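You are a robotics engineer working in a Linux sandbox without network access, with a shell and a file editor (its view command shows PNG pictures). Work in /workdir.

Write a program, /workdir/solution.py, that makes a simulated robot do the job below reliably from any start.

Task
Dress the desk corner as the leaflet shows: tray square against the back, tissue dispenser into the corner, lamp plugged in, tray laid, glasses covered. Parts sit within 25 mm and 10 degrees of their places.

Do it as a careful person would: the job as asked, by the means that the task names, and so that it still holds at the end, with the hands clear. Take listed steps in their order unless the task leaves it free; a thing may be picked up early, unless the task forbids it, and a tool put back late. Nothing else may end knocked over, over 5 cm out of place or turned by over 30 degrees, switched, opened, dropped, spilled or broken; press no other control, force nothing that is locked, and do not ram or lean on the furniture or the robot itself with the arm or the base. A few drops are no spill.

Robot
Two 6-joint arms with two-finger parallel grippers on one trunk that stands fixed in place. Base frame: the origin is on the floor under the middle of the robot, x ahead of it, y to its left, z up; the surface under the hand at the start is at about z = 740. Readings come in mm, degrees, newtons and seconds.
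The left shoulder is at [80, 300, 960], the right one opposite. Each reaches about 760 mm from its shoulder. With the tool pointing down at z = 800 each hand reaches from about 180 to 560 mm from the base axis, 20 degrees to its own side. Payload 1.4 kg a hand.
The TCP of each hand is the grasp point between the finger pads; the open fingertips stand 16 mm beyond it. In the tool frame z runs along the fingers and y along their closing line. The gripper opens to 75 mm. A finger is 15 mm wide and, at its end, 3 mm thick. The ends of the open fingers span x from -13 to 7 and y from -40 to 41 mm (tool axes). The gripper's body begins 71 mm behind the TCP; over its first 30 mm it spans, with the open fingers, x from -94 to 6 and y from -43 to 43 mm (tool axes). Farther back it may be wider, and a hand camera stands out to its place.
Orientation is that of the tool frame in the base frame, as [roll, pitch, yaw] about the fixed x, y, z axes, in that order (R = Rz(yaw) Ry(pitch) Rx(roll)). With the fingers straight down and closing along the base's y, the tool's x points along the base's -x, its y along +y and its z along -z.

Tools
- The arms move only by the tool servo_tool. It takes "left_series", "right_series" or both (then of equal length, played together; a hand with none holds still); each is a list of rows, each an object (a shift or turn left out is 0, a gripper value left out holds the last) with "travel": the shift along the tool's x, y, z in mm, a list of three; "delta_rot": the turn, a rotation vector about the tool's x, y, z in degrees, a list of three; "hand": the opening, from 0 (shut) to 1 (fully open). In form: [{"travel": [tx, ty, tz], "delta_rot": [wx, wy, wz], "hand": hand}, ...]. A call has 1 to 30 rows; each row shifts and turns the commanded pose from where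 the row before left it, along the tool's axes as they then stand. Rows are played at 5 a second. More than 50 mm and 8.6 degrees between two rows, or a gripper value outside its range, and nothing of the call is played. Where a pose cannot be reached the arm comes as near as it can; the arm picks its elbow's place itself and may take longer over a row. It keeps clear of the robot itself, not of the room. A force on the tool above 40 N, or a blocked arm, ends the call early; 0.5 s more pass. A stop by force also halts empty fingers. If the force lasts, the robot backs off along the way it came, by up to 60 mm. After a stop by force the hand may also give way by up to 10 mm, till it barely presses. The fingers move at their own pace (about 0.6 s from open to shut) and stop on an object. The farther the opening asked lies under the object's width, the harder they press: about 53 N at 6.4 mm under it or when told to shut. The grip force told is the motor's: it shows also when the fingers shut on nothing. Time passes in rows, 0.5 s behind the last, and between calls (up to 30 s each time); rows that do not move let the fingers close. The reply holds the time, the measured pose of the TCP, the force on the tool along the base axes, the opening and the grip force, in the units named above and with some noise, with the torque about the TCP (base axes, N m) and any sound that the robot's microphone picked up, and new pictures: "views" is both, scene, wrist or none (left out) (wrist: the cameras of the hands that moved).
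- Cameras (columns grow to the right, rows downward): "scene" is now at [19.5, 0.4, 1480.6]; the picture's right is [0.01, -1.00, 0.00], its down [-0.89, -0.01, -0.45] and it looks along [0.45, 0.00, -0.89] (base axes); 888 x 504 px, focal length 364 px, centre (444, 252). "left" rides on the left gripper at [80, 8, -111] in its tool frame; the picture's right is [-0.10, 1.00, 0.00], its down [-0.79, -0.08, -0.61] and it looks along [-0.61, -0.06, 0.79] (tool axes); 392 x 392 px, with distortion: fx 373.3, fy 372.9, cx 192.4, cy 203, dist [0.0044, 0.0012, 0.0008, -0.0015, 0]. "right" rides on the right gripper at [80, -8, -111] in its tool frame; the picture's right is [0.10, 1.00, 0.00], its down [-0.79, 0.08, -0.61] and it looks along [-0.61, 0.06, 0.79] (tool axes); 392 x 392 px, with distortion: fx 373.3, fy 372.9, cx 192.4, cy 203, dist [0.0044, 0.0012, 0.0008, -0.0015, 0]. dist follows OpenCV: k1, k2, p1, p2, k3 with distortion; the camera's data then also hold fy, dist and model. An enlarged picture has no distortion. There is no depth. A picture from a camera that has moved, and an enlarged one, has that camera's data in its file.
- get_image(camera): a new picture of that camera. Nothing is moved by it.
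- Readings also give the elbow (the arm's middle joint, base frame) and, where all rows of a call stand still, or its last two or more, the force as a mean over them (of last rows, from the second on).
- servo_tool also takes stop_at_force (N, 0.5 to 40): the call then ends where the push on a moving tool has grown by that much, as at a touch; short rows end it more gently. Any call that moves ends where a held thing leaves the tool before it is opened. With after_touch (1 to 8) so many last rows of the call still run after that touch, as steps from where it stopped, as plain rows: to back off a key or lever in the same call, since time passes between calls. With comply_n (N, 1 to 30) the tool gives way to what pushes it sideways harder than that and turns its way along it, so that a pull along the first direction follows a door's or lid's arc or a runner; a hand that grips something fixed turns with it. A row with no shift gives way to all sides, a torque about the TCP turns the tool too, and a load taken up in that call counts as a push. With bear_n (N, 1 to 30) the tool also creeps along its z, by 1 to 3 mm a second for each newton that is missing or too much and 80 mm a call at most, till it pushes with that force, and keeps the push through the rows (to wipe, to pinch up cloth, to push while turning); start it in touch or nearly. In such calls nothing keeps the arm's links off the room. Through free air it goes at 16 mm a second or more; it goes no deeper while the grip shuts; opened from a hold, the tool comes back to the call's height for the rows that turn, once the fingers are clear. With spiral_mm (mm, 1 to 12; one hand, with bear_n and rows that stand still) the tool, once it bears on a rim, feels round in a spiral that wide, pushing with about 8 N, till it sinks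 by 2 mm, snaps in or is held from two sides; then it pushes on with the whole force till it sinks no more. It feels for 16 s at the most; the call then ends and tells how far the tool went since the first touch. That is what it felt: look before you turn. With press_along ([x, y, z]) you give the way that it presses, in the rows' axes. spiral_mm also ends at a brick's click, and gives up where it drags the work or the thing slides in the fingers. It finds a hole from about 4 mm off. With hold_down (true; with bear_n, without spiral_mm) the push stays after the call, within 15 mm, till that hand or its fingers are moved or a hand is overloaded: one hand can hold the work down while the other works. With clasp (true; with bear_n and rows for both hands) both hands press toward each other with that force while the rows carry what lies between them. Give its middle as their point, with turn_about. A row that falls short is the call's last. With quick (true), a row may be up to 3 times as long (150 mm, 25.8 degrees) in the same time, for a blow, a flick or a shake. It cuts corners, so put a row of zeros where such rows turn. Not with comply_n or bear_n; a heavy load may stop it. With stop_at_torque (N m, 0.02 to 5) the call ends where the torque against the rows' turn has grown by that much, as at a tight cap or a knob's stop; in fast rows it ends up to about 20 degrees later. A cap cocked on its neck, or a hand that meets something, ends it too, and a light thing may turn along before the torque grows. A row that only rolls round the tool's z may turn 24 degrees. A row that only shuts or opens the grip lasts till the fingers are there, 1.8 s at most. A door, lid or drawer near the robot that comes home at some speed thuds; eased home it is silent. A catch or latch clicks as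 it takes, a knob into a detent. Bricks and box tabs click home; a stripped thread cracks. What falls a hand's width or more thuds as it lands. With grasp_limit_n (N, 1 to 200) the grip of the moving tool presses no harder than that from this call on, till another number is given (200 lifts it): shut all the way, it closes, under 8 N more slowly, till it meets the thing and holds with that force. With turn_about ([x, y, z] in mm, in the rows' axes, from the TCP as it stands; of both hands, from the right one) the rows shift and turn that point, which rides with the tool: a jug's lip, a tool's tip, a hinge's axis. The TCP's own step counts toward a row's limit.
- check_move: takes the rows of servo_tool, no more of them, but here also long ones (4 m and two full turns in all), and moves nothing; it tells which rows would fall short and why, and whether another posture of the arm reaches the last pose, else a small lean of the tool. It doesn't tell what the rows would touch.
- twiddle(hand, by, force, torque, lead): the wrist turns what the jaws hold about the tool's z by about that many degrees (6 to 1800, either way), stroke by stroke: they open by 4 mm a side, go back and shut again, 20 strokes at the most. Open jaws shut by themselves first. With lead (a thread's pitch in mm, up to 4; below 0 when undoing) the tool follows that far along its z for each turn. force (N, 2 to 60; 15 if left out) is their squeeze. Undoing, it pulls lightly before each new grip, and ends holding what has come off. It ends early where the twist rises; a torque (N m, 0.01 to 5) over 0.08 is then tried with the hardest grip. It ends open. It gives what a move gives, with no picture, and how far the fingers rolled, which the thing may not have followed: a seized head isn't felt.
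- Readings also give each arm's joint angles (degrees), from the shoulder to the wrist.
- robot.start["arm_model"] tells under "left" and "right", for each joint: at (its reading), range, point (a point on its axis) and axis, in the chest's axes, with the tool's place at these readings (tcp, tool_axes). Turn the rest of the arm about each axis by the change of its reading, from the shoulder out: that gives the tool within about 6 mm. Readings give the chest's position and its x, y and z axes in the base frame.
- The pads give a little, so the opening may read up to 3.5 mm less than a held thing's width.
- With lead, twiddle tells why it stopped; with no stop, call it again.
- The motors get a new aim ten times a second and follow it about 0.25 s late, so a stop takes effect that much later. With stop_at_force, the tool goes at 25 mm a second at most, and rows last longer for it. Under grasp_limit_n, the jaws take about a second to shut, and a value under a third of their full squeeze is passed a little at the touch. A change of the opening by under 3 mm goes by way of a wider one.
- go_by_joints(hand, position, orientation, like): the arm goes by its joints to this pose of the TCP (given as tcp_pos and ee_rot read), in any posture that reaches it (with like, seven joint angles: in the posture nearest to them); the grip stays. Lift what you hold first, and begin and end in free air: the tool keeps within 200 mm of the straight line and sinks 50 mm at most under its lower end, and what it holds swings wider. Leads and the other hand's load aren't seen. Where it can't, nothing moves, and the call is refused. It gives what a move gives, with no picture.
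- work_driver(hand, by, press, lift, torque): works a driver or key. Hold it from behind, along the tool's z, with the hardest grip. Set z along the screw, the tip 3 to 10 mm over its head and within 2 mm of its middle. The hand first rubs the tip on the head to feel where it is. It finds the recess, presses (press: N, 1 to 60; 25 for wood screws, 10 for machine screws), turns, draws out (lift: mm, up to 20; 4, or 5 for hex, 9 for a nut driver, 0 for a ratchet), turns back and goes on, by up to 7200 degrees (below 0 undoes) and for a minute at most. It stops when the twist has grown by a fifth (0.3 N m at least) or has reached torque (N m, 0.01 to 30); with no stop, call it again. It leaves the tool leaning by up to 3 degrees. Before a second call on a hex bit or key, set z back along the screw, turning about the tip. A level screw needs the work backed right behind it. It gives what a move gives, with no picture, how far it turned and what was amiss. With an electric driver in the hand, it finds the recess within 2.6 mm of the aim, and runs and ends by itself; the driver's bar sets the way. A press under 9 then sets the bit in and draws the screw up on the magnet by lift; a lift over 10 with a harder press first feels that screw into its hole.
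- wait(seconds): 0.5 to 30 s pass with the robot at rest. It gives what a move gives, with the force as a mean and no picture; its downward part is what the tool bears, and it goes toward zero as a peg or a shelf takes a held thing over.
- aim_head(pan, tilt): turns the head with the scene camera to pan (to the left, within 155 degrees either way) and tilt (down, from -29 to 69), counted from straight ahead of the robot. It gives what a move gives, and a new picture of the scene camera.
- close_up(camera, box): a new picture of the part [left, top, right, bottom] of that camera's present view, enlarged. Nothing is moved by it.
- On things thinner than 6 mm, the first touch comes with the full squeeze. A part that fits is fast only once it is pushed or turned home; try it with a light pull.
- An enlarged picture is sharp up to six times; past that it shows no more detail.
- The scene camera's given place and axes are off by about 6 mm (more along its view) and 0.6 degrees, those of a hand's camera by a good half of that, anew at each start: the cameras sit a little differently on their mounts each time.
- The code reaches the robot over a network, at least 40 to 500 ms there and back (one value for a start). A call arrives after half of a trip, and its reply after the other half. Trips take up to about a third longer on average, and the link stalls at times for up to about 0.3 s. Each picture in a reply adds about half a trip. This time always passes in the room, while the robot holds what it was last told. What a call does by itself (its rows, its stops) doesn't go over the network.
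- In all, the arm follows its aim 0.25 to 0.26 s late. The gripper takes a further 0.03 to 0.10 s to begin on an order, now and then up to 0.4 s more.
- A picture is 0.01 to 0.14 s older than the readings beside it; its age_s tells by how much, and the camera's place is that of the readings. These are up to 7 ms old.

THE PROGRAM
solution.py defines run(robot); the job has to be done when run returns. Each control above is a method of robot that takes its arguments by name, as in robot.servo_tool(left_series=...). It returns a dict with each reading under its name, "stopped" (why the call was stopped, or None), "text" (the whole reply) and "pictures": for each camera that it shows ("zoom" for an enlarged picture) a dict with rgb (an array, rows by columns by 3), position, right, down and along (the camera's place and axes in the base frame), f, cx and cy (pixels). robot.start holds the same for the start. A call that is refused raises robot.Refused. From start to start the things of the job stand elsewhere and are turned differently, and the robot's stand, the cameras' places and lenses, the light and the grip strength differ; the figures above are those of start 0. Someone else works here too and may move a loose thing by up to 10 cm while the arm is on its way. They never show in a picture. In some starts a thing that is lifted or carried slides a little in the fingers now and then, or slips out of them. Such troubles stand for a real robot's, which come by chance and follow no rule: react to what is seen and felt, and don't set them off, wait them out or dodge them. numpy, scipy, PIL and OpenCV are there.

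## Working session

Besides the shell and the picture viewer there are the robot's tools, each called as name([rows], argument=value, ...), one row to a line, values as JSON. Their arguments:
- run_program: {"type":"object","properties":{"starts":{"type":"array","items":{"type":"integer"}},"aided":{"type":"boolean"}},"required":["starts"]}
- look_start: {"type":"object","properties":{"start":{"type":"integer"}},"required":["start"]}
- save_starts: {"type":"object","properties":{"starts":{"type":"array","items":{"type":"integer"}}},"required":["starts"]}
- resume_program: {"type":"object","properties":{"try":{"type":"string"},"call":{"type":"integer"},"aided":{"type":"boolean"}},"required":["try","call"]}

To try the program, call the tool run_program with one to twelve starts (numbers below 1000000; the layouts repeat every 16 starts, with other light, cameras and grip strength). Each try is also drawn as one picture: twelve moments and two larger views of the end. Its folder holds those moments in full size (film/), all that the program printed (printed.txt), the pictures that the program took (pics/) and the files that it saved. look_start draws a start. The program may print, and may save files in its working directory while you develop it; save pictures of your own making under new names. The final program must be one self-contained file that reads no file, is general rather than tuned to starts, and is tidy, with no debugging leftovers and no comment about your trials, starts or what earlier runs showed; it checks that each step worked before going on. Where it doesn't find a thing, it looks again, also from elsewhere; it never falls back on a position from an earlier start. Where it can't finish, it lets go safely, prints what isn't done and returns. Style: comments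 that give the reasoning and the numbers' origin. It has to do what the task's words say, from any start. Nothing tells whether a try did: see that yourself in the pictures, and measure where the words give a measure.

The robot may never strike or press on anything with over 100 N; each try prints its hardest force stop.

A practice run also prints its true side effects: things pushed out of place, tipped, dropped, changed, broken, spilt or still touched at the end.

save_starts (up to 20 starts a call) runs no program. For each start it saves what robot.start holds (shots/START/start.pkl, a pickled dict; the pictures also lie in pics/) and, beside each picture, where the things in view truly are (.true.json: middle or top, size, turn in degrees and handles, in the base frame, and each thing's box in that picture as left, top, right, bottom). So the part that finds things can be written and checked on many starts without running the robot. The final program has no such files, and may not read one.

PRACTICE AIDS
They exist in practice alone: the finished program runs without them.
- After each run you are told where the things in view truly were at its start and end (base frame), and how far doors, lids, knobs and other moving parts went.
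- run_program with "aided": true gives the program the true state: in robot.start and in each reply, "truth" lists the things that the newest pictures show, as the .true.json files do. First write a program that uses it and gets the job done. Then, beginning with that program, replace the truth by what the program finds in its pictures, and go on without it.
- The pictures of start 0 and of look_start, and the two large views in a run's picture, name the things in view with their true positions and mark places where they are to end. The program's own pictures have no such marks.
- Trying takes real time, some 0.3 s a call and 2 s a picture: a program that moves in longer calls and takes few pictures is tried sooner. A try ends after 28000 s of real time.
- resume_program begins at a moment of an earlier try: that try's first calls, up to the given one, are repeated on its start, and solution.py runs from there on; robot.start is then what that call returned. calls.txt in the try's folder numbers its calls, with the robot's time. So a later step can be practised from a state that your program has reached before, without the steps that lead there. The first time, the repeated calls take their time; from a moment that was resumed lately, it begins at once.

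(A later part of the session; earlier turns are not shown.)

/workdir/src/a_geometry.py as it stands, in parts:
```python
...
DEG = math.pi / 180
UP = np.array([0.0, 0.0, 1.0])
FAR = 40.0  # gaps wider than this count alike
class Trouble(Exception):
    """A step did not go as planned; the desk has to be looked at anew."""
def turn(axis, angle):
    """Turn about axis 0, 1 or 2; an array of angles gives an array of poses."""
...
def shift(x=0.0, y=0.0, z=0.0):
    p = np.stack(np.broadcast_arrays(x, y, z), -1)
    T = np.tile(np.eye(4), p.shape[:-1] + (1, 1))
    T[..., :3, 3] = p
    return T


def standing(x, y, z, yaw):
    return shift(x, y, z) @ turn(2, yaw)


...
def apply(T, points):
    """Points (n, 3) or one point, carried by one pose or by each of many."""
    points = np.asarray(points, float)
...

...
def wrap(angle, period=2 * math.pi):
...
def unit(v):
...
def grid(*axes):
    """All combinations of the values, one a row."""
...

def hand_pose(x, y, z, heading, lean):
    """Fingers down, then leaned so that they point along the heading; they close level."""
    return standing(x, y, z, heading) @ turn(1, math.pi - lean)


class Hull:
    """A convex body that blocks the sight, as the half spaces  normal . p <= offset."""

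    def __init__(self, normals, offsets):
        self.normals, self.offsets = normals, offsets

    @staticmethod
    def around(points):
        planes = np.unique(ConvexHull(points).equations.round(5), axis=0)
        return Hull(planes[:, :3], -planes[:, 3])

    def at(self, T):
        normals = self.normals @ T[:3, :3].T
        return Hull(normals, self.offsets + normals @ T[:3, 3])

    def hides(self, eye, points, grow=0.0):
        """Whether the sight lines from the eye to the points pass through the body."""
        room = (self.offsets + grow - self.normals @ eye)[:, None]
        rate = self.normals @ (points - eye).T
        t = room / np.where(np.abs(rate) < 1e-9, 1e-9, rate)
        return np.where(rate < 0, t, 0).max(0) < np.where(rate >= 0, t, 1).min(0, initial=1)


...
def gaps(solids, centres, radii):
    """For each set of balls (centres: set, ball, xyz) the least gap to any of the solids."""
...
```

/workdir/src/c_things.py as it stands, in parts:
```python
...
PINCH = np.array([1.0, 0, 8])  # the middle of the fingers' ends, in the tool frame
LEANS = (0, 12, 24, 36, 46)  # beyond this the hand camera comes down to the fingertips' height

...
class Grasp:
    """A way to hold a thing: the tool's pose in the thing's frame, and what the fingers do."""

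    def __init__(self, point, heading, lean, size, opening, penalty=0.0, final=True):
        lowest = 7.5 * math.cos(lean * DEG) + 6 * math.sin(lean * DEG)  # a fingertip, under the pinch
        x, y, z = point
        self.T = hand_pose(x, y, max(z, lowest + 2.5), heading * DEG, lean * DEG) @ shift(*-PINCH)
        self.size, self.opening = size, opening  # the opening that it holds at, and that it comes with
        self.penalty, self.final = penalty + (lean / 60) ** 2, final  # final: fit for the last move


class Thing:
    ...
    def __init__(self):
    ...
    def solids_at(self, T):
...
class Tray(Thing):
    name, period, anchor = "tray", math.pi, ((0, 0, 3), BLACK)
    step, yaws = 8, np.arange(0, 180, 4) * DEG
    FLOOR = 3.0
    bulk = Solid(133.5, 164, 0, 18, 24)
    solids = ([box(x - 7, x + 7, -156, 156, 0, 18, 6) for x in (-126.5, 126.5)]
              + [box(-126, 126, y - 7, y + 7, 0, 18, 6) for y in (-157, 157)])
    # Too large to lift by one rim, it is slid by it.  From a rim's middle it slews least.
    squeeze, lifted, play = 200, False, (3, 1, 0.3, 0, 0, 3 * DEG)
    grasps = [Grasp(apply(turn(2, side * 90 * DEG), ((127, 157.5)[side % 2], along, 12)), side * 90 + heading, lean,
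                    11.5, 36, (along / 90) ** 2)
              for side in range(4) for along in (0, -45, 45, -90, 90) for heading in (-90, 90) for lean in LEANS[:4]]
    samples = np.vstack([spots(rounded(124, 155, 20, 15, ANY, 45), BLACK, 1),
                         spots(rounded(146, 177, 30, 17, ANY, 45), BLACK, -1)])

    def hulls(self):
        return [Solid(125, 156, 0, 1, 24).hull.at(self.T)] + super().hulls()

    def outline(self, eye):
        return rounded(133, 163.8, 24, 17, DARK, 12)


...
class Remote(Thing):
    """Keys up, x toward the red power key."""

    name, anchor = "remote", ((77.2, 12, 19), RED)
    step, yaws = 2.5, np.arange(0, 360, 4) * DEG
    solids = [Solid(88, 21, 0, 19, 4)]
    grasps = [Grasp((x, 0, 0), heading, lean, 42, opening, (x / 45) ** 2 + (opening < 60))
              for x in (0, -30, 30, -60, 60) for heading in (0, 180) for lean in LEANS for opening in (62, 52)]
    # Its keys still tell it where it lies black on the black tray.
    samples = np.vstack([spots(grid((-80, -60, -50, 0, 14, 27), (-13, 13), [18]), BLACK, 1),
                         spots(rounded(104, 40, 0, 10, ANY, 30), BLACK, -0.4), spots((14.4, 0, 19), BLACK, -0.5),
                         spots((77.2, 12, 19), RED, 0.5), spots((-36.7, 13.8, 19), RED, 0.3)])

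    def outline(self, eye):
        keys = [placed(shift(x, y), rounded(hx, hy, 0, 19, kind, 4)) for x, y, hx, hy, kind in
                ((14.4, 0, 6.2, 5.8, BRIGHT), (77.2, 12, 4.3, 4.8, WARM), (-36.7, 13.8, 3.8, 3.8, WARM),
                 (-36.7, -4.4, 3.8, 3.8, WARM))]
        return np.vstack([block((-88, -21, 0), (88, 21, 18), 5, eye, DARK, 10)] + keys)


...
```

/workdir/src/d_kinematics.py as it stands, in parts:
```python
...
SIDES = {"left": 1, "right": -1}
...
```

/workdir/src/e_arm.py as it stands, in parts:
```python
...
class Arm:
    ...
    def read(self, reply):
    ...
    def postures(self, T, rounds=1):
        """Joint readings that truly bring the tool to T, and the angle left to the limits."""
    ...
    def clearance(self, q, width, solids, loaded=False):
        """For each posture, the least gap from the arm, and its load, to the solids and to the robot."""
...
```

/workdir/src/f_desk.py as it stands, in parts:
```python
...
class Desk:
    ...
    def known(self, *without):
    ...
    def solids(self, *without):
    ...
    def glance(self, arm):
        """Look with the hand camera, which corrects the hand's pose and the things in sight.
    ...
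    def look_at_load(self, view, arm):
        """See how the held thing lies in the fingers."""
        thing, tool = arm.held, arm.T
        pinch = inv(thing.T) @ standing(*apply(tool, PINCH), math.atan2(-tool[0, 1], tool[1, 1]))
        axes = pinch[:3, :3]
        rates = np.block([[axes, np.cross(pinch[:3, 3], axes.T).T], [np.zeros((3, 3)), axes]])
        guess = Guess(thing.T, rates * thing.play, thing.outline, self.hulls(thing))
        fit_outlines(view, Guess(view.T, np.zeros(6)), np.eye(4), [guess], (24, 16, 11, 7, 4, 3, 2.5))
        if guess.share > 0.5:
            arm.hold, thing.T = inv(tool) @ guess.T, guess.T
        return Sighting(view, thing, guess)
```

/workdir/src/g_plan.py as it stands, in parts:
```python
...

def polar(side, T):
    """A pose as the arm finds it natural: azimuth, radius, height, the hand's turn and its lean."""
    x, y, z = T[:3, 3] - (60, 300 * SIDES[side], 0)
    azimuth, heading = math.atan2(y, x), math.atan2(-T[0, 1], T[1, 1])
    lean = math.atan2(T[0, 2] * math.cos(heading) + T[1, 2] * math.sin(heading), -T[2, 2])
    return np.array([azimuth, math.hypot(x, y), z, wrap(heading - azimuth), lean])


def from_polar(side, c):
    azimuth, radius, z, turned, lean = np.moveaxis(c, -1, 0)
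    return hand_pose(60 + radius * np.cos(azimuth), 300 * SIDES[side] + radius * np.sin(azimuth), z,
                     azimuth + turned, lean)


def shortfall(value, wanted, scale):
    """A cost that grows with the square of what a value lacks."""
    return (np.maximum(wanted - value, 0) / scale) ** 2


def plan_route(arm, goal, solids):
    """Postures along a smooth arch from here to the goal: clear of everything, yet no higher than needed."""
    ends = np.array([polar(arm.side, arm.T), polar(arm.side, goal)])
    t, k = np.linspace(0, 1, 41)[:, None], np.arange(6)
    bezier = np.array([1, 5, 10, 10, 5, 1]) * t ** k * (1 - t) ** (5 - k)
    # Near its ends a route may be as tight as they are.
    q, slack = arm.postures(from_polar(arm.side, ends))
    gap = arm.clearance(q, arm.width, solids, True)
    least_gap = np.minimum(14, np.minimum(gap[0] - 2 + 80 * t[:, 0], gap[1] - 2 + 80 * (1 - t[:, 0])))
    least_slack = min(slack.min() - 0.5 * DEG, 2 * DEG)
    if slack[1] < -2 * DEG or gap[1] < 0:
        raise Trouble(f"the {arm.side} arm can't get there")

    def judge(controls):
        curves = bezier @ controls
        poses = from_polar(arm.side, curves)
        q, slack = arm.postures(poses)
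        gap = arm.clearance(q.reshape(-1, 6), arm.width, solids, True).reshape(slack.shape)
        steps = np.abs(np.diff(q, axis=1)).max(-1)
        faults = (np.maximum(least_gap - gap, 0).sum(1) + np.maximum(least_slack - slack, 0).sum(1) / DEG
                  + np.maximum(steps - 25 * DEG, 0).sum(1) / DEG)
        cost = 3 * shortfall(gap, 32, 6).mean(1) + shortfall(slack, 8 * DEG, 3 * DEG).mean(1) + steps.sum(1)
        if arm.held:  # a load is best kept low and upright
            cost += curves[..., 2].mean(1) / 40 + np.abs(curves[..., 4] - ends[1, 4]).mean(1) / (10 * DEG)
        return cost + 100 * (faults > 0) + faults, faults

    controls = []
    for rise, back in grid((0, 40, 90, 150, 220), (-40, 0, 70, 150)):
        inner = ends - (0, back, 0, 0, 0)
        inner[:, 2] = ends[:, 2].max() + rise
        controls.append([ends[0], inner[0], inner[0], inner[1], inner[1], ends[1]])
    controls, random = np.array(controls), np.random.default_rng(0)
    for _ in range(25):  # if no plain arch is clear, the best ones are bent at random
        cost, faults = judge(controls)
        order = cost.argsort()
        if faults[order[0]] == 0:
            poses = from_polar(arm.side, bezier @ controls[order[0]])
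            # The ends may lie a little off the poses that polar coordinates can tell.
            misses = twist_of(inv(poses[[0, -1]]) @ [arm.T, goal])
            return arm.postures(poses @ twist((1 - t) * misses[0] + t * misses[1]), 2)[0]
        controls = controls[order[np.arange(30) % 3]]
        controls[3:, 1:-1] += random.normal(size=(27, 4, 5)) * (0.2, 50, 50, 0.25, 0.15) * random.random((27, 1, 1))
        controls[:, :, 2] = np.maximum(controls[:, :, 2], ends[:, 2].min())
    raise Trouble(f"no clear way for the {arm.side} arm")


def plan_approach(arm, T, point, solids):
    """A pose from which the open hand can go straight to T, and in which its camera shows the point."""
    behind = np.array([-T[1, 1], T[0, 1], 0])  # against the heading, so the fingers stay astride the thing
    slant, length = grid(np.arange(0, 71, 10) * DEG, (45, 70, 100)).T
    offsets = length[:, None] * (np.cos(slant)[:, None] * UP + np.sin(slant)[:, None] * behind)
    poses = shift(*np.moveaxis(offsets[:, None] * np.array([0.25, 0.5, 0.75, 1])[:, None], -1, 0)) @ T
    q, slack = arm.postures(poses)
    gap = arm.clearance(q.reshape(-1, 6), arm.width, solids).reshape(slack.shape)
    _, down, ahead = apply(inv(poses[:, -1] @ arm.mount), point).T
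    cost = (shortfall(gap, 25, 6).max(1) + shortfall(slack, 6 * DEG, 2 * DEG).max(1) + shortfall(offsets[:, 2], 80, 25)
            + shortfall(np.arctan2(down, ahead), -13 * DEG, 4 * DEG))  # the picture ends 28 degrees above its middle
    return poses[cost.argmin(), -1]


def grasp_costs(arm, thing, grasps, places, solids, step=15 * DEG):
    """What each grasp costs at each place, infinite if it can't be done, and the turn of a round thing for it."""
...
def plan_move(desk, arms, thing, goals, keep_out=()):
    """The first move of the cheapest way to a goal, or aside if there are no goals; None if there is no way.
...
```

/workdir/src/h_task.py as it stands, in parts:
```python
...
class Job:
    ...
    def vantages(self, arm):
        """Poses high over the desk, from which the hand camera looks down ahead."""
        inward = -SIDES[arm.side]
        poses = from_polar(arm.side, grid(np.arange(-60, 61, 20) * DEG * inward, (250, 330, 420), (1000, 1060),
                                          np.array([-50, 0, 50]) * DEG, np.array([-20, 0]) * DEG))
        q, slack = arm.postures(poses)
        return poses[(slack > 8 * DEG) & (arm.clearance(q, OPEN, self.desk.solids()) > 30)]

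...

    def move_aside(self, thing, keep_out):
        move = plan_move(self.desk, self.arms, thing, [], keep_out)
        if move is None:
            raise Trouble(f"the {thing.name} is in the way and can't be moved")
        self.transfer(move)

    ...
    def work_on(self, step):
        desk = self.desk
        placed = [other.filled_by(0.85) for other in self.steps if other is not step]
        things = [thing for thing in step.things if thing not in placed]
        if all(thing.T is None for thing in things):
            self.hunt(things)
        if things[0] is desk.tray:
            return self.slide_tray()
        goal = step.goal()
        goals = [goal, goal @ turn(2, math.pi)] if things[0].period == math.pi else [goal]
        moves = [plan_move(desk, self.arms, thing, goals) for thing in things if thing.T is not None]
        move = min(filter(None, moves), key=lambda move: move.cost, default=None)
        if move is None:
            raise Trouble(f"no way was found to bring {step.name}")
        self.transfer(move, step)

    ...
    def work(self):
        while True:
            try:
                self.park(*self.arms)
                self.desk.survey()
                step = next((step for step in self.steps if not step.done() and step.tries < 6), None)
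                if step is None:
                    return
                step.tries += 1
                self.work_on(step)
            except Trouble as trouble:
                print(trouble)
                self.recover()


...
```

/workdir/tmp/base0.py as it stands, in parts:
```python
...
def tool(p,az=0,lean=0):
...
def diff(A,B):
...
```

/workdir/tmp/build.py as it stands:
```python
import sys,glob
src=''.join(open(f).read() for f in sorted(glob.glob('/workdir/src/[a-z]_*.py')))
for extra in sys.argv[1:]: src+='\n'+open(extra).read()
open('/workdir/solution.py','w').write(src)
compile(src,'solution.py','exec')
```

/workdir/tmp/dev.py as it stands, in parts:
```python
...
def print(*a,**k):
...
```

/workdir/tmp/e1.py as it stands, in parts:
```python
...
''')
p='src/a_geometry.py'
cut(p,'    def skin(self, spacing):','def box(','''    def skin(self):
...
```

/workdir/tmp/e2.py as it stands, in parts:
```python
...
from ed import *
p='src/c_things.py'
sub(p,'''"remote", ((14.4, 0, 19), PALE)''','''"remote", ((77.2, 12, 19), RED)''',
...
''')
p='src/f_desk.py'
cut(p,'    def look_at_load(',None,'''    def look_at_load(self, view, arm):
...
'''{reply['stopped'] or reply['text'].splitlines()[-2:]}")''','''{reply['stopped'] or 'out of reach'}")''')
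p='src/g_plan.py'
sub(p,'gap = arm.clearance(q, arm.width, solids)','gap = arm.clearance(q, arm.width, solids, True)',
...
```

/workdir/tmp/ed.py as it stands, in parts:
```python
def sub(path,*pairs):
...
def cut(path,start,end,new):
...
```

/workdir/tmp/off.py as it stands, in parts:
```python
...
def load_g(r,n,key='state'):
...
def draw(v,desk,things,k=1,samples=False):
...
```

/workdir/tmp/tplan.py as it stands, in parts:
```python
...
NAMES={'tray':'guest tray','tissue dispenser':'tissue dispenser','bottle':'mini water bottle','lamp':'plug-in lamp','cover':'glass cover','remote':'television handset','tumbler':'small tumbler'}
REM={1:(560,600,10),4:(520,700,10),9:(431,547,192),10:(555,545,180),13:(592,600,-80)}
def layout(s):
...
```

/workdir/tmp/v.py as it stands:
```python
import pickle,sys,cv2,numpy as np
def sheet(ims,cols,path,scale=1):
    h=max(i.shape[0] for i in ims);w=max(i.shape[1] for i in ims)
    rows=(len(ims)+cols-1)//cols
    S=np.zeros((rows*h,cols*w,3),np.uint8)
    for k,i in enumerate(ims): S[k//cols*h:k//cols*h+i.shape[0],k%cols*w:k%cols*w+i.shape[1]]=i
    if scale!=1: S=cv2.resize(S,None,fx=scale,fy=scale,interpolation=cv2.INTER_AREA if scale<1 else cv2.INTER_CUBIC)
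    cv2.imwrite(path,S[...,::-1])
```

```bash
cd /workdir && cat > tmp/e3.py <<'E'
import sys;sys.path.insert(0,'tmp')
from ed import *
cut('src/a_geometry.py','def hand_pose(','class Hull','''def hand_pose(x, y, z, heading, lean, cant=0.0):
    """Fingers down, then leaned so that they point along the heading, and canted to its left."""
    return standing(x, y, z, heading) @ turn(0, cant) @ turn(1, math.pi - lean)


def heading_of(T):
    return math.atan2(-T[0, 1], T[1, 1])


''')
sub('src/f_desk.py','math.atan2(-tool[0, 1], tool[1, 1])','heading_of(tool)')
p='src/g_plan.py'
cut(p,'def polar(','def shortfall','''def polar(side, T):
    """A pose as the arm finds it natural: azimuth, radius, height, and the hand's turn, lean and cant."""
    x, y, z = T[:3, 3] - (60, 300 * SIDES[side], 0)
    azimuth, cant = math.atan2(y, x), math.asin(T[2, 1])
    ahead, _, up = (turn(0, -cant) @ turn(2, -heading_of(T)) @ T)[:3, 2]
    return np.array([azimuth, math.hypot(x, y), z, wrap(heading_of(T) - azimuth), math.atan2(ahead, -up), cant])


def from_polar(side, c):
    azimuth, radius, z, turned, lean, cant = np.moveaxis(c, -1, 0)
    return hand_pose(60 + radius * np.cos(azimuth), 300 * SIDES[side] + radius * np.sin(azimuth), z,
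                     azimuth + turned, lean, cant)


''')
cut(p,'def plan_route(','def plan_approach','''def plan_route(arm, goal, solids):
    """Postures along a smooth arch from here to the goal: clear of everything, yet no higher than needed."""
    ends = np.array([polar(arm.side, arm.T), polar(arm.side, goal)])
    t, k = np.linspace(0, 1, 41), np.arange(8)
    bezier = np.array([math.comb(7, i) for i in k]) * t[:, None] ** k * (1 - t[:, None]) ** (7 - k)
    q, slack = arm.postures(from_polar(arm.side, ends))
    gap = arm.clearance(q, arm.width, solids, True)
    if slack[1] < -2 * DEG or gap[1] < 0:
        raise Trouble(f"the {arm.side} arm can't get there")
    # Near its ends a route may be as tight as they are.
    least_gap = np.minimum(14, np.minimum(gap[0] + 80 * t, gap[1] + 80 * (1 - t)) - 2)
    least_slack = min(slack.min() - 0.5 * DEG, 2 * DEG)

    def judge(controls):
        curves = bezier @ controls
        q, slack = arm.postures(from_polar(arm.side, curves))
        gap = arm.clearance(q.reshape(-1, 6), arm.width, solids, True).reshape(slack.shape)
        steps = np.abs(np.diff(q, axis=1)).max(-1)
        faults = (np.maximum(least_gap - gap, 0).sum(1) + np.maximum(least_slack - slack, 0).sum(1) / DEG
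                  + np.maximum(steps - 25 * DEG, 0).sum(1) / DEG)
        cost = shortfall(gap, 30, 5).mean(1) + shortfall(slack, 8 * DEG, 3 * DEG).mean(1) + steps.sum(1)
        if arm.held:  # a load is best kept low and upright
            cost += curves[..., 2].mean(1) / 25 + np.abs(curves[..., 4:] - ends[1, 4:]).sum(2).mean(1) / (8 * DEG)
        return cost + 100 * (faults > 0) + faults, faults

    controls = []
    for rise, back, lean in np.vstack([grid((0, 45, 100, 190), (-40, 0, 70, 150), [0]), grid((100, 190), (0, 70), [0.3])]):
        inner = ends + (0, -back, 0, 0, lean, 0)
        inner[:, 2] = ends[:, 2].max() + rise
        controls.append([ends[0], *np.repeat(inner, 3, 0), ends[1]])
    controls, random = np.array(controls), np.random.default_rng(0)
    for attempt in range(60):  # the best arches are bent at random till one is clear, and with a load a bit longer
        cost, faults = judge(controls)
        order = cost.argsort()
        if faults[order[0]] == 0 and attempt >= (6 if arm.held else 0):
            return arm.postures(from_polar(arm.side, bezier @ controls[order[0]]), 2)[0]
        controls = controls[order[np.arange(24) % 3]]
        bends = np.cumsum(random.normal(size=(21, 6, 6)), 1) * random.random((21, 1, 1)) * (0.12, 35, 35, 0.15, 0.1, 0)
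        bends[::2] = bends[::2, ::-1]
        controls[3:, 1:-1] += bends
        controls[:, :, 2] = np.maximum(controls[:, :, 2], ends[:, 2].min())
    raise Trouble(f"no clear way for the {arm.side} arm")


''')
sub(p,'''    behind = np.array([-T[1, 1], T[0, 1], 0])  # against the heading, so the fingers stay astride the thing
    slant, length = grid(np.arange(0, 71, 10) * DEG, (45, 70, 100)).T
    offsets = length[:, None] * (np.cos(slant)[:, None] * UP + np.sin(slant)[:, None] * behind)
''','''    behind = unit(np.cross(UP, T[:3, 1]))  # the way lies between the fingers, so they stay astride the thing
    slant, length = grid(np.arange(-20, 71, 10) * DEG, (45, 70, 100)).T[..., None]
    offsets = length * (np.cos(slant) * np.cross(T[:3, 1], behind) + np.sin(slant) * behind)
''')
p='src/c_things.py'
sub(p,'''LEANS = (0, 12, 24, 36, 46)  # beyond this the hand camera comes down to the fingertips' height''',
'''LEANS = (-24, -12, 0, 12, 24, 36, 46)  # beyond this the hand camera comes down to the fingertips' height''')
s=open(p).read().replace('LEANS[:4]','LEANS[:-1]'); open(p,'w').write(s)
cut(p,'    def __init__(self, point, heading','        self.size, self.opening','''    def __init__(self, point, heading, lean, size, opening, penalty=0.0, final=True, cant=0):
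        T = hand_pose(*point, heading * DEG, lean * DEG, cant * DEG) @ shift(*-PINCH)
        tips = apply(T, [(x, y, z) for x, z in ((6.5, 15.5), (-12, 8)) for y in (-opening / 2, opening / 2)])
        self.T = shift(0, 0, max(2.5 - tips[:, 2].min(), 0)) @ T  # the fingertips stay off the desk
''')
sub(p,'''    grasps = [Grasp((x, 0, 0), heading, lean, 42, opening, (x / 45) ** 2 + (opening < 60))
              for x in (0, -30, 30, -60, 60) for heading in (0, 180) for lean in LEANS for opening in (62, 52)]
''','''    # Narrow openings and grips near an end get it away from a board; a canted hand reaches farther.
    grasps = [Grasp((x, 0, 0), heading, lean, 42, opening, (x / 45) ** 2 + (opening < 60) + abs(cant) / 3, cant=cant)
              for x in (0, -30, 30, -60, 60) for heading in (0, 180) for lean in LEANS
              for opening, cant in ((62, 0), (52, 0), (54, -10), (54, 10))]
''')
p='src/h_task.py'
sub(p,'''np.array([-20, 0]) * DEG))''','''np.array([-20, 0]) * DEG, [0]))''')
sub(p,'''        goals = [goal, goal @ turn''','''        for other in desk.known(desk.corner, desk.leaflet, desk.tray, *placed):
            if other not in things and self.boxes_in(things[0].solids_at(goal), other):
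                return self.move_aside(other)
        goals = [goal, goal @ turn''','''    def move_aside(self, thing, keep_out):
        move = plan_move(self.desk, self.arms, thing, [], keep_out)
''','''    def boxes_in(self, solids, thing):
        """Whether these solids would touch the thing, or leave no good grasp of it."""
        gap = gaps(solids, apply(thing.T[None], thing.skin), 0)[0]
        if not 10 < gap < FAR:
            return gap < FAR
        now, then = [min(grasp_costs(arm, thing, thing.grasps, thing.T[None], self.desk.solids(thing) + more)[0].min()
                         for arm in self.arms) for more in ([], solids)]
        return then > now + 4

    def move_aside(self, thing, keep_out=()):
        wanted = [solid for step in self.steps[1:] for solid in step.things[0].solids_at(step.home)]
        move = plan_move(self.desk, self.arms, thing, [], [*keep_out, *wanted])
''')
sub('tmp/tplan.py',"13:(592,600,-80)","13:(578,600,-80)","10:(555,545,180)","10:(552,540,180)")
E
python3 tmp/e3.py; cd tmp && (python3 tplan.py 0 1 2 3 4 5 6 > p1.txt 2>&1 & python3 tplan.py 7 8 9 10 11 13 14 > p2.txt 2>&1; wait; cat p1.txt p2.txt)
```

```text
0 12s R:tray[-127.   48.] n31 c1 | L:tis g2 c3^69 | L:lam g13 c8^113 | R:bot g5 c1^114 | R:bot g4 c0^55 | L(330,554):rem g32 c7^40 | L:rem g12 c1^189 | R:tum g3 c0^56 | R:tum g2 c0^49 | R:cov g1 c4^133 | R:cov g1 c4^124
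1 11s L:tray[ -1. 158.] n31 c0 | L:tis g8 c3^39 | L:lam g13 c8^104 | L:bot g6 c1^71 | R:bot g5 c1^70 | L:rem g20 c1^210 | R:tum g4 c0^87 | R:tum g2 c0^57 | L:cov g4 c4^124 | R:cov g2 c3^125
2 12s L:tray[-127.   -1.] n31 c0 | L(430,414):lam g5 c1^41 | L:tis g2 c3^41 | L:lam g13 c8^97 | R:bot g5 c1^51 | R:bot g4 c0^63 | L:rem g16 c0^116 | R:tum g3 c0^77 | R:tum g5 c1^58 | R:cov g3 c4^128 | R:cov g2 c3^125
3 11s R:tray[-127.    1.] n31 c0 | L:tis g2 c4^40 | L:lam g13 c8^98 | R:bot g5 c1^50 | R:bot g4 c0^59 | L:rem g12 c0^148 | R:tum g3 c0^64 | R:tum g2 c0^51 | R:cov g4 c4^134 | R:cov g2 c3^125
4 11s R:tray[-127.   -1.] n31 c0 | L:tis g8 c4^119 | L:lam g13 c8^128 | L:bot g4 c0^52 | R:bot g5 c1^58 | L:rem g20 c1^219 | L:tum g4 c0^63 | R:tum g5 c1^57 | L:cov g2 c3^123 | R:cov g0 c4^127
5 14s L:tray[127.  47.] n22 c8 | L:tray[-127.   -1.] n31 c0 | L(380,464):lam g5 c1^41 | L:tis g8 c3^40 | L:lam g13 c7^213 | R:bot g5 c1^142 | R:bot g4 c0^58 | L:rem g12 c1^208 | R:tum g3 c0^59 | R:tum g3 c0^59 | R:cov g4 c4^129 | R:cov g2 c3^125
6 13s R:tray[-127.    1.] n31 c0 | L:tis g3 c4^43 | L(345,280):lam g2 c13^39 | R:lam g13 c7^65 | R:bot g6 c1^90 | R:bot g5 c1^63 | L(345,145):rem g40 c7^45 | R:rem g16 c0^66 | R:tum g4 c0^76 | R:tum g3 c0^51 | R:cov g4 c4^130 | R:cov g2 c3^126
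7 10s L:tray[-127.   -1.] n31 c0 | L:tis g2 c3^46 | L:lam g12 c9^112 | R:bot g6 c1^52 | R:bot g4 c0^68 | L:rem g12 c0^124 | R:tum g4 c0^61 | R:tum g4 c1^59 | R:cov g4 c4^135 | R:cov g2 c3^126
8 12s R:tray[127.  -1.] n31 c0 | L:tis g2 c3^43 | L:lam g12 c8^99 | R:bot g6 c1^57 | R:bot g4 c1^63 | L(424,605):rem g44 c8^42 | L:rem g12 c1^107 | R:tum g4 c0^57 | R:tum g3 c0^64 | R:cov g4 c4^136 | R:cov g2 c3^125
9 15s L(374,700):tis g3 c1^215 | L:tray[127. -91.] n31 c5 | L:tis g3 c4^209 | L:lam g13 c8^108 | L:bot g5 c1^62 | R:bot g4 c0^73 | L(374,655):rem g209 c19^50 | L:rem g12 c1^198 | R:tum g4 c0^66 | R:tum g2 c0^51 | L:cov g4 c4^124 | R:cov g0 c4^127
10 13s R:tray[-127.    1.] n31 c0 | L:tis g8 c3^40 | L:lam g12 c12^99 | R:bot g6 c1^57 | R:bot g4 c0^54 | L(424,650):rem g44 c8^45 | L:rem g12 c1^153 | R:tum g4 c0^63 | R:tum g2 c0^56 | L:cov g4 c4^125 | R:cov g2 c3^125
11 14s L:tray[  1. 158.] n31 c0 | L:tis g8 c3^41 | L(284,554):lam g1 c13^39 | L:lam g13 c7^208 | R:bot g5 c1^61 | R:bot g12 c4^225 | L(419,554):rem g36 c7^42 | L:rem g12 c1^207 | R:tum g3 c0^58 | R:tum g2 c0^50 | R:cov g3 c4^129 | R:cov g1 c4^124
13 13s L:tray[  1. 158.] n31 c0 | L:tis g2 c4^42 | L:lam g13 c8^129 | L:bot g5 c1^56 | R:bot g4 c0^55 | L(239,565):rem g115 c25^56 | L:rem g12 c0^152 | R:tum g4 c0^57 | R:tum g2 c0^51 | L:cov g3 c4^124 | R:cov g1 c4^125
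14 12s R:tray[-127.   48.] n31 c1 | L:tis g3 c4^166 | L(329,504):lam g2 c13^40 | L:lam g13 c8^224 | R:bot g4 c0^50 | R:bot g4 c0^52 | L:rem g12 c1^222 | R:tum g2 c0^72 | R:tum g4 c0^56 | R:cov g2 c3^126 | R:cov g1 c4^123
```

```bash
cd /workdir && python3 - <<'E'
import sys;sys.path.insert(0,'tmp')
from ed import *
sub('src/h_task.py','for step in self.steps[1:] for solid in step.things[0].solids_at(step.home)]','for step in self.steps[1:] if thing not in step.things\n                  for solid in step.things[0].solids_at(step.home)]','step.tries < 6','step.tries < 4')
E
python3 tmp/build.py tmp/dev.py
```

```text
(no output)
```

run_program(starts=[3], aided=true)

```text
start 3: the program ran to its end; ended at 775 s after 399 calls; force stops 0; side effects: none; picture: runs/015_start3/film.png
truly, at the start (base frame, mm): guest tray middle [391.0, -9.0, 749.0], turned -95.0 degrees; tissue dispenser middle [359.0, 296.0, 769.0], turned -31.0 degrees; mini water bottle middle [421.0, -245.0, 808.0], turned -174.0 degrees; small tumbler middle [377.0, -492.0, 781.0], turned 132.0 degrees; glass cover middle [281.0, -263.0, 748.0], turned 105.0 degrees; mini water bottle middle [504.0, -350.0, 808.0], turned -107.0 degrees; small tumbler middle [384.0, -408.0, 781.0], turned -176.0 degrees; glass cover middle [291.0, -394.0, 748.0], turned -94.0 degrees; television handset middle [419.0, 492.0, 749.0], turned -49.0 degrees; plug-in lamp middle [279.0, 452.0, 771.0], turned -105.0 degrees
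truly, at the end (base frame, mm): guest tray middle [391.0, -9.0, 749.0], turned -95.0 degrees; tissue dispenser middle [443.0, 324.0, 769.0], turned 0.0 degrees; mini water bottle middle [421.0, -245.0, 808.0], turned -174.0 degrees; small tumbler middle [421.0, 117.0, 785.0], turned -136.0 degrees; glass cover middle [281.0, -263.0, 748.0], turned 105.0 degrees; mini water bottle middle [504.0, -350.0, 808.0], turned -107.0 degrees; small tumbler middle [376.0, 92.0, 785.0], turned -113.0 degrees; glass cover middle [291.0, -394.0, 748.0], turned -94.0 degrees; television handset middle [413.0, -10.0, 753.0], turned -91.0 degrees; plug-in lamp middle [279.0, 452.0, 771.0], turned -105.0 degrees
the tray is not where it was
the tray is not where it was
the tray is not where it was
the tray is not where it was
the tissue dispenser is not where it was
the lamp is not where it was
the lamp is not where it was
the lamp is not where it was
the lamp is not where it was
the bottle is not where it was
the bottle is not where it was
the bottle is not where it was
the bottle is not where it was
the bottle is not where it was
the bottle is not where it was
the bottle is not where it was
the bottle is not where it was
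Traceback (most recent call last):
  File "solution.py", line 1810, in run
    try: _run(_Spy(robot))
         ~~~~^^^^^^^^^^^^^
  File "solution.py", line 1739, in run
    job.work()
    ~~~~~~~~^^
  File "solution.py", line 1730, in work
    self.work_on(step)
    ~~~~~~~~~~~~^^^^^^
  File "solution.py", line 1688, in work_on
    self.hunt(things)
    ~~~~~~~~~^^^^^^^^
  File "solution.py", line 1518, in hunt
    shown = np.vstack([self.shown_from(arm, poses, places) for arm, poses in options])
ValueError: all the input array dimensions except for the concatenation axis must match exactly, but along dimension 1, the array at index 0 has size 1568 and the array at index 1 has size 0

calls 399 cpu 55
```

```bash
cd /workdir && cut -c1-260 runs/015_start3/dev.txt | tail -n +7 | grep -v "^ \|Traceback" | awk 'NR<24 || /tis|rem|tum/' | grep -v " s0" | head -70
```

```text
#27 g002 l [ 253.  457. 1002.] d [-2.4 -3.  -1.4] [ 0.2 -0.8  0.9] n249 sh0.95 u1.1 tis:1.0/1.0/0.7(0,-2,0,0d) lam:1.0/1.0/1.0(-0,-1,-0,-0d tilt90) rem:1.0/0.9/0.7(1,-2,0,-1d)
#29 g003 l [ 297.  218. 1000.] d [-4.4  2.1 -0.8] [-1.  -0.5 -0.2] n194 sh0.94 u2.4 tis:0.8/1.0/0.9(0,-2,0,1d)
#31 g004 l [ 292.  219. 1002.] d [ 5.6 -0.3 -2. ] [-0.2 -0.3  0. ] n149 sh0.87 u2.9 tra:1.0/1.0/0.7(2,-5,-1,-0d) cov:0.7/0.6/0.5(-1,-2,1)
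#37 g005 r [ 310. -303. 1003.] d [ 1.8 -2.7 -3.8] [ 2.4 -0.8  2.4] n369 sh0.96 u1.7 des:0.4/0.9/0.7X tra:1.0/1.0/0.6(1,-5,-1,-0d) bot:1.0/1.0/0.9(0,-3,1) cov:1.0/1.0/0.9(0,-3,1)
#39 g006 r [ 296. -217.  999.] d [-1.8 -1.2  0.9] [ 0.1 -0.2 -0.1] n336 sh0.96 u1.4 bot:0.7/0.9/1.0(-0,-3,0) bot:0.7/1.0/1.0(0,-3,0) cov:1.0/1.0/0.8(0,-2,1) cov:1.0/1.0/0.8(0,-1,1)
#41 g007 r [ 187. -516.  999.] d [-1.3  2.   1.3] [-0.3  0.2  0.1] n133 sh0.99 u1.3 cov:1.0/1.0/1.0(-0,-2,1) tum:1.0/1.0/1.0(0,-2,-0)
#47 DEV slide right 31 2 [127.  -1.  20.]
#51 g009 r [261. -35. 854.] d [-0.3  0.9 -0.3] [-0.1 -0.2 -0.1] n23 sh1.00 u0.9
#51 the tray is not where it was
#60 DEV slide right 31 2 [127.  -1.  20.]
#64 g011 r [263. -35. 853.] d [-0.2 -0.3  0.1] [-0.  -0.1 -0. ] n24 sh1.00 u0.4
#64 the tray is not where it was
#73 DEV slide right 31 2 [127.  -1.  20.]
#77 g013 r [263. -32. 854.] d [-0.1 -0.6 -0.1] [ 0.  -0.1 -0. ] n24 sh1.00 u0.2
#77 the tray is not where it was
#86 DEV slide right 31 2 [127.  -1.  20.]
#90 g015 r [264. -34. 854.] d [-0.1 -0.5  0.3] [-0.  -0.1 -0.1] n24 sh1.00 u0.2
#90 the tray is not where it was
#99 DEV move left tissue dispenser 3.5 [447.2 324.2 740.1] True 8
#103 g017 l [333. 311. 901.] d [-0.2 -0.2  0.2] [ 0.2 -0.2 -0.1] n80 sh0.84 u1.6 tis:0.9/1.0/0.5(-0,-3,0,0d)
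#105 g018 l [346. 302. 854.] d [ 0.8  0.9 -0.2] [-0.  0.  0.] n59 sh0.12 u1.5 tis:-0.2/0.1/0.4X(-52,-21,0,0d)
#105 the tissue dispenser is not where it was
#114 DEV move left tissue dispenser 3.5 [447.2 324.2 740.1] True 8
#118 g020 l [382. 330. 899.] d [0.  0.6 0.7] [-0.2  0.1  0.3] n92 sh0.82 u1.4 tis:1.0/1.0/0.5(0,-1,0,-0d)
#120 g021 l [396. 324. 853.] d [1.4 1.4 0. ] [-0.1  0.1 -0. ] n67 sh0.87 u1.3 tis:0.9/1.0/0.4(0,-2,0,-0d)
#123 DEV took tissue dispenser 28.6 [0.  0.1 0.9]
#125 g022 l [413. 310. 838.] d [ 0.4 -0.8 -0.1] [0.  0.1 0.2]  *tis:0.4/0.9/0.3X(-1,-2,1,-0d tilt1)
#127 g023 l [433. 312. 835.] d [ 0.2  0.9 -0. ] [-0.1 -0.1  0.2]  *tis:0.5/0.9/0.3X(-1,-1,1,-1d tilt1)
#132 DEV put tissue dispenser [ 3.8 -0.5 -0.1  0.2 -0.7  0.4]
#136 g024 l [430. 325. 905.] d [ 0.4  0.7 -0.6] [-0.1 -0.1  0.1] n64 sh0.89 u0.6 tis:0.7/1.0/0.4(-0,-1,0,0d)
#147 g026 l [260. 456. 822.] d [ 1.5  0.5 -1.9] [0.1 0.1 0.1] n208 sh0.94 u1.5 tis:0.5/1.0/0.5(2,-2,0,0d) lam:0.2/1.0/1.0X(-0,-1,-0,-0d tilt90) rem:0.6/0.9/0.8(1,-1,1,-0d)
#160 g028 l [262. 455. 822.] d [ 1.   0.8 -1.1] [0.1 0.  0.1] n207 sh0.94 u1.0 tis:0.5/1.0/0.5(2,-2,0,0d) lam:0.2/1.0/1.0X(-0,-1,-0,-0d tilt90) rem:0.6/0.9/0.8(1,-1,1,-0d)
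#173 g030 l [264. 456. 823.] d [ 0.6  0.4 -1. ] [ 0.  -0.   0.1] n206 sh0.94 u0.7 tis:0.5/0.9/0.4(2,-2,0,0d) lam:0.1/1.0/1.0X(-0,-1,-0,-0d tilt90) rem:0.6/0.9/0.8(1,-2,1,-0d)
#186 g032 l [263. 457. 820.] d [ 1.1  1.3 -1.3] [-0.  0.  0.] n207 sh0.93 u0.8 tis:0.5/0.9/0.5(2,-2,0,0d) lam:0.1/1.0/1.0X(-0,-1,-0,-0d tilt90) rem:0.6/0.9/0.8(1,-2,1,-1d)
#311 DEV move left remote 0.2 [412.1 -11.8 743.1] True 8
#314 g058 l [393. 470. 854.] d [-0.6  0.8 -0.8] [-0.   0.1  0.1] n85 sh0.95 u0.7 rem:1.0/1.0/0.9(0,-2,1,-0d)
#316 g059 l [406. 482. 807.] d [-0.3  1.1 -0.5] [-0.   0.2  0.1] n83 sh0.93 u1.0 rem:1.0/0.9/0.9(1,-2,1,-0d)
#321 DEV took remote 41.8 [-0.9 -1.  -0.2]
#323 g060 l [418. 491. 791.] d [ 0.2  0.6 -0.4] [-0.  0.  0.]  *rem:1.0/0.9/0.8(1,-2,1,0d)
#326 g061 l [411.  -9. 792.] d [ 0.1  1.  -0.2] [-0.1 -0.   0.1]  *rem:0.7/0.9/0.8(-0,-0,3,1d)
#330 DEV put remote [ 0.5 -0.6  2.9  0.  -0.1 -0.1]
#333 g062 l [379. -11. 858.] d [-0.5  1.1  0.8] [-0.   0.3  0. ] n130 sh0.83 u1.3 rem:0.6/0.8/0.9(-1,-2,-0,1d)
#340 DEV move right tumbler 0.4 [381.1  93.2 743.1] True 3
#343 g064 r [ 359. -468.  901.] d [-0.6 -0.3 -0.1] [ 0.1 -0.   0.1] n75 sh1.00 u0.5 tum:1.0/1.0/0.3(0,-2,-0) tum:1.0/1.0/1.0(1,-3,-0)
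#345 g065 r [ 369. -480.  854.] d [0.1 0.5 0.6] [-0.   0.1  0.1] n69 sh1.00 u1.3 tum:1.0/1.0/1.0(0,-3,-0)
#350 DEV took tumbler 51.8 [-0.1  0.5 -0.3]
#352 g066 r [ 374. -493.  836.] d [-0.2 -0.6 -0. ] [ 0.1 -0.1  0.1] n7 sh1.00 u0.4 *tum:0.8/0.9/0.9(1,-2,1 tilt1)
#355 g067 r [380.  93. 834.] d [0.2 0.  1.1] [-0.1  0.   0. ] n28 sh1.00 u1.1 *tum:0.9/0.4/0.9X(1,-3,-0 tilt1)
#359 DEV put tumbler [-2.3  0.  -0.2 -0.1  0.4  0. ]
#362 g068 r [348.  60. 890.] d [-0.7 -0.6  1.1] [-0.1 -0.1  0. ] n172 sh0.75 u1.0 tis:0.6/1.0/0.4(1,-2,0,0d) rem:0.8/0.9/0.3(1,-3,-0,1d) tum:0.9/0.3/1.0X(1,-3,-1)
#369 DEV move right tumbler 0.3 [381.1  93.2 743.1] True 3
#372 g070 r [ 335. -397.  894.] d [ 0.1 -0.9  0. ] [0.1 0.1 0.1] n85 sh0.99 u0.8 tum:1.0/1.0/1.0(0,-2,-0)
#374 g071 r [ 358. -405.  849.] d [ 0.1 -0.4  0.5] [-0.   0.1  0.1] n71 sh0.99 u0.9 tum:1.0/1.0/1.0(0,-3,-0)
#379 DEV took tumbler 51.7 [-0.7 -0.3  0.1]
#381 g072 r [ 381. -411.  839.] d [ 0.1 -1.1  0.3] [0.  0.  0.1] n21 sh0.95 u0.5 *tum:1.0/1.0/0.9(0,-4,0)
#384 g073 r [377.  91. 838.] d [0.2 1.4 0.2] [-0.1  0.  -0.2] n35 sh0.97 u2.3 *tum:0.9/0.4/0.9X(2,-3,-1 tilt2)
#389 DEV put tumbler [-4.2  0.2 -0.2 -0.1  0.6  0.1]
#392 g074 r [345.  56. 894.] d [-0.1 -1.4  0.5] [-0.   0.   0.1] n177 sh0.71 u1.2 tis:0.7/1.0/0.4(0,-1,0,0d) rem:0.8/0.8/0.3(1,-2,-0,1d) tum:0.8/0.2/1.0X(2,-2,-1 tilt2)
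```

```bash
cd /workdir && grep -B1 "bottle is not" runs/015_start3/dev.txt | head -3 | cut -c1-250; grep " s0" runs/015_start3/dev.txt | tail -3;  python3 tmp/sh.py 15 9 18 22 26 42 61 67 74
```

```text
#201 g035 r [ 460. -347.  861.] d [0.1 0.3 0.9] [ 0.  -0.1  0. ] n74 sh0.85 u1.3 bot:-0.3/0.9/1.0X(0,-3,0)
#201 the bottle is not where it was
--
#340 s063 tra(2,-2,-2,-0d) tis(0,-2,0,0d) bot(1,-3,0) bot(0,-3,1) lam(-0,-1,-0,-0d tilt90) cov(-1,-1,1) cov(-1,-2,1) rem(1,-2,-0,1d) tum(0,-3,-0) tum(1,-3,-0)
#369 s069 tra(2,-2,-2,-0d) tis(0,-2,0,0d) bot(1,-3,0) bot(0,-3,1) lam(-0,-1,-0,-0d tilt90) cov(-1,-1,1) cov(-1,-2,1) rem(1,-2,-0,1d) tum(0,-2,-0) tumMISSING
#399 s075 tra(2,-2,-2,-0d) tis(0,-2,0,0d) bot(1,-3,0) bot(0,-3,1) lam(-0,-1,-0,-0d tilt90) cov(-1,-1,1) cov(-1,-2,1) rem(1,-2,-0,1d) tumMISSING tumMISSING
```

View /workdir/tmp/a.png

```text
read_image /workdir/tmp/a.png failed: ret.returncode=1, ret.stderr=b'convert: the picture is 4728x1125 pixels; each side may be at most 4096\n'
```

```bash
cd /workdir && python3 tmp/sh.py 15 9 18 22 26 35 61 67 74
```

```text
(no output)
```

View /workdir/tmp/a.png

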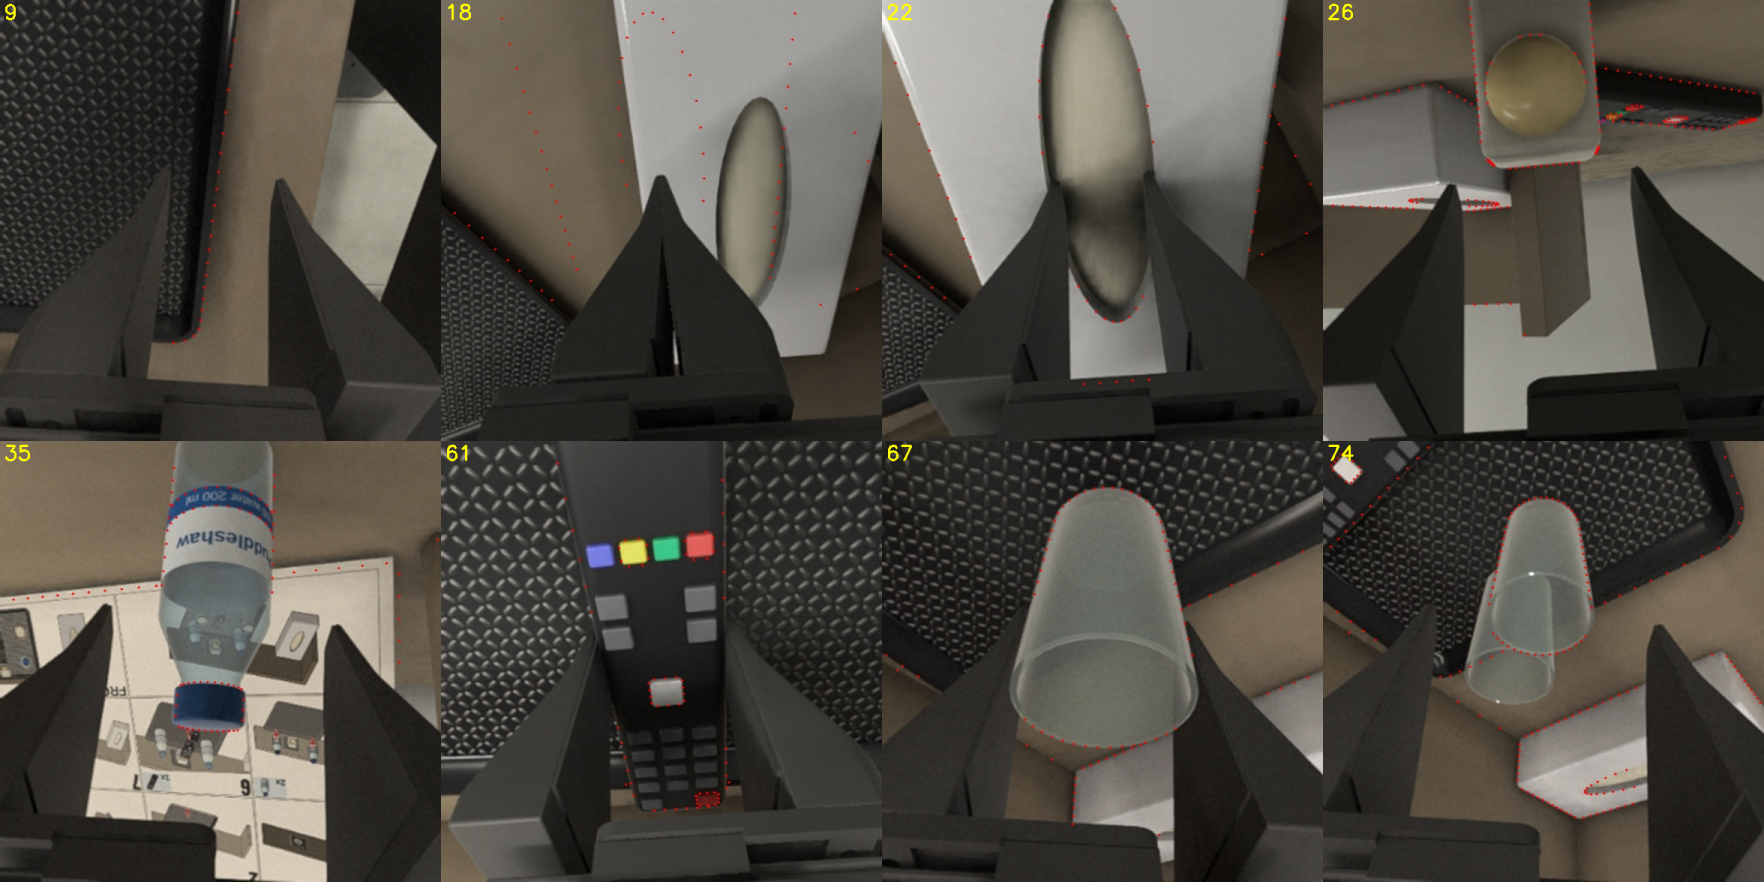

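View /workdir/runs/015_start3/s075.jpg

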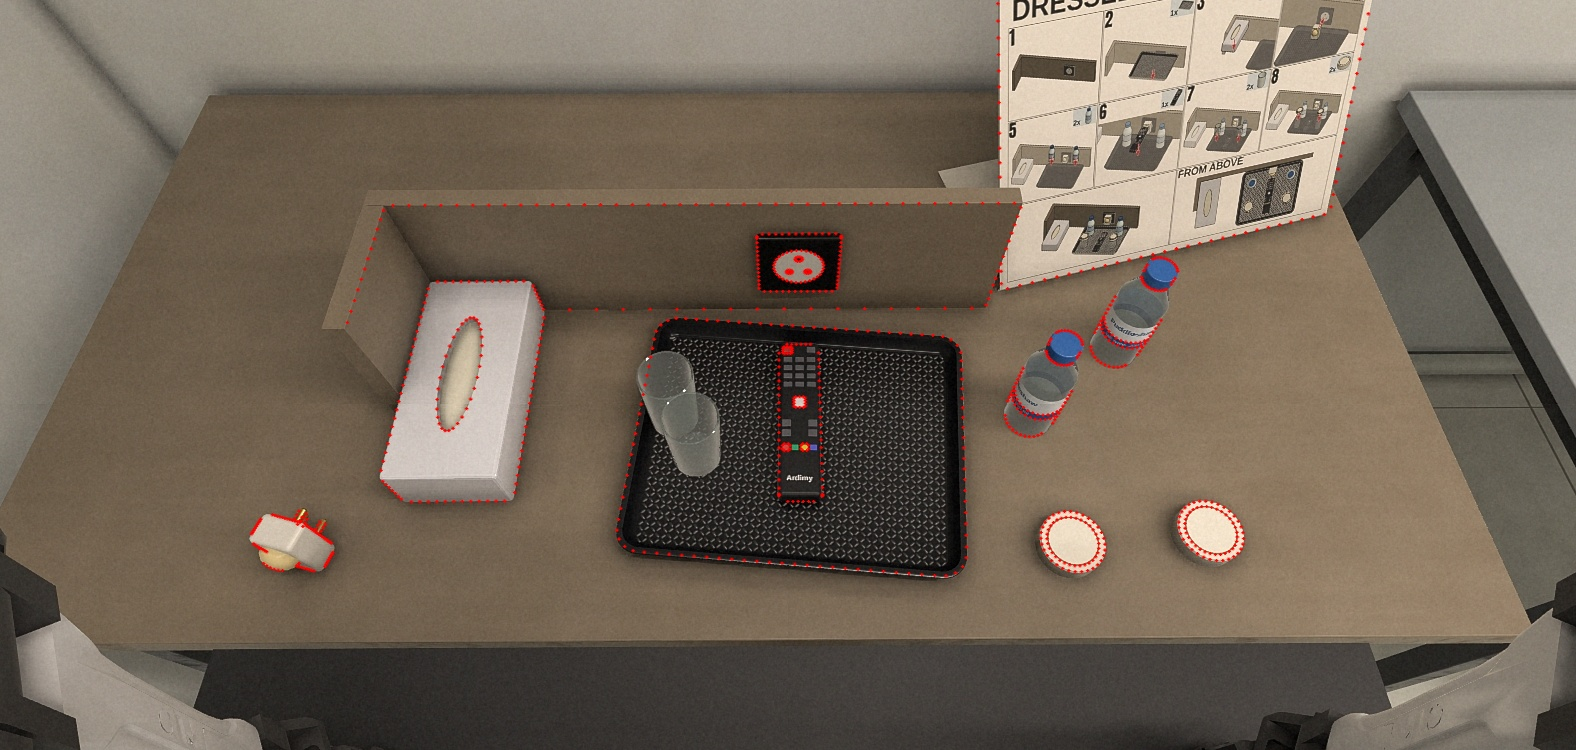

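```bash
cd /workdir && cat > tmp/q.py <<'E'
from tplan import *
d,a,G=load_g(15,74,'after'); j=Job.__new__(Job); j.desk=d
print(a.errors)
print(len(j.vantages(a)))
inward=1
poses = from_polar(a.side, grid(np.arange(-60, 61, 20) * DEG * inward, (250, 330, 420), (1000, 1060),np.array([-50, 0, 50]) * DEG, np.array([-20, 0]) * DEG, [0]))
q,sl=a.postures(poses); print(np.sort(sl/DEG)[::10]); print(np.sort(a.clearance(q,75,d.solids()))[::10])
E
cd tmp && python3 q.py
```

```text
[-0.9 -0.3 -0.5 -0.6 -0.2 -1.1  0.5 -0.1  0.7  0.4  0.1 -0.2 -0.2 -0.6  0.3  0.9  1.   0.1  0.7  0.1 -0.5  0.2 -0.5]
0
[-57.3 -57.3 -57.3 -57.3 -57.3 -57.3 -57.3 -57.3 -57.3 -34.4 -26.7 -25.5 -19.9 -17.2 -14.5 -13.9 -13.2 -11.6  -7.7  -7.4  -5.7   1.3   2.8   3.2   6.6   6.8]
[38. 38. 38. 38. 38. 38. 38. 38. 38. 38. 38. 38. 38. 38. 38. 38. 38. 38. 38. 38. 38. 38. 38. 38. 38. 38.]
```

```bash
cd /workdir && cat > tmp/q.py <<'E'
from off import *
ims=[]
for r,n,box in((15,4,None),(15,5,None),(14,2,None),(15,9,None)):
    d,a,G=load_g(r,n); v,S=d.glance(a); ims.append(draw(v,d,[d.tray],2.2))
sheet(ims,2,'a.png')
E
cd tmp && python3 q.py
```

```text
(no output)
```

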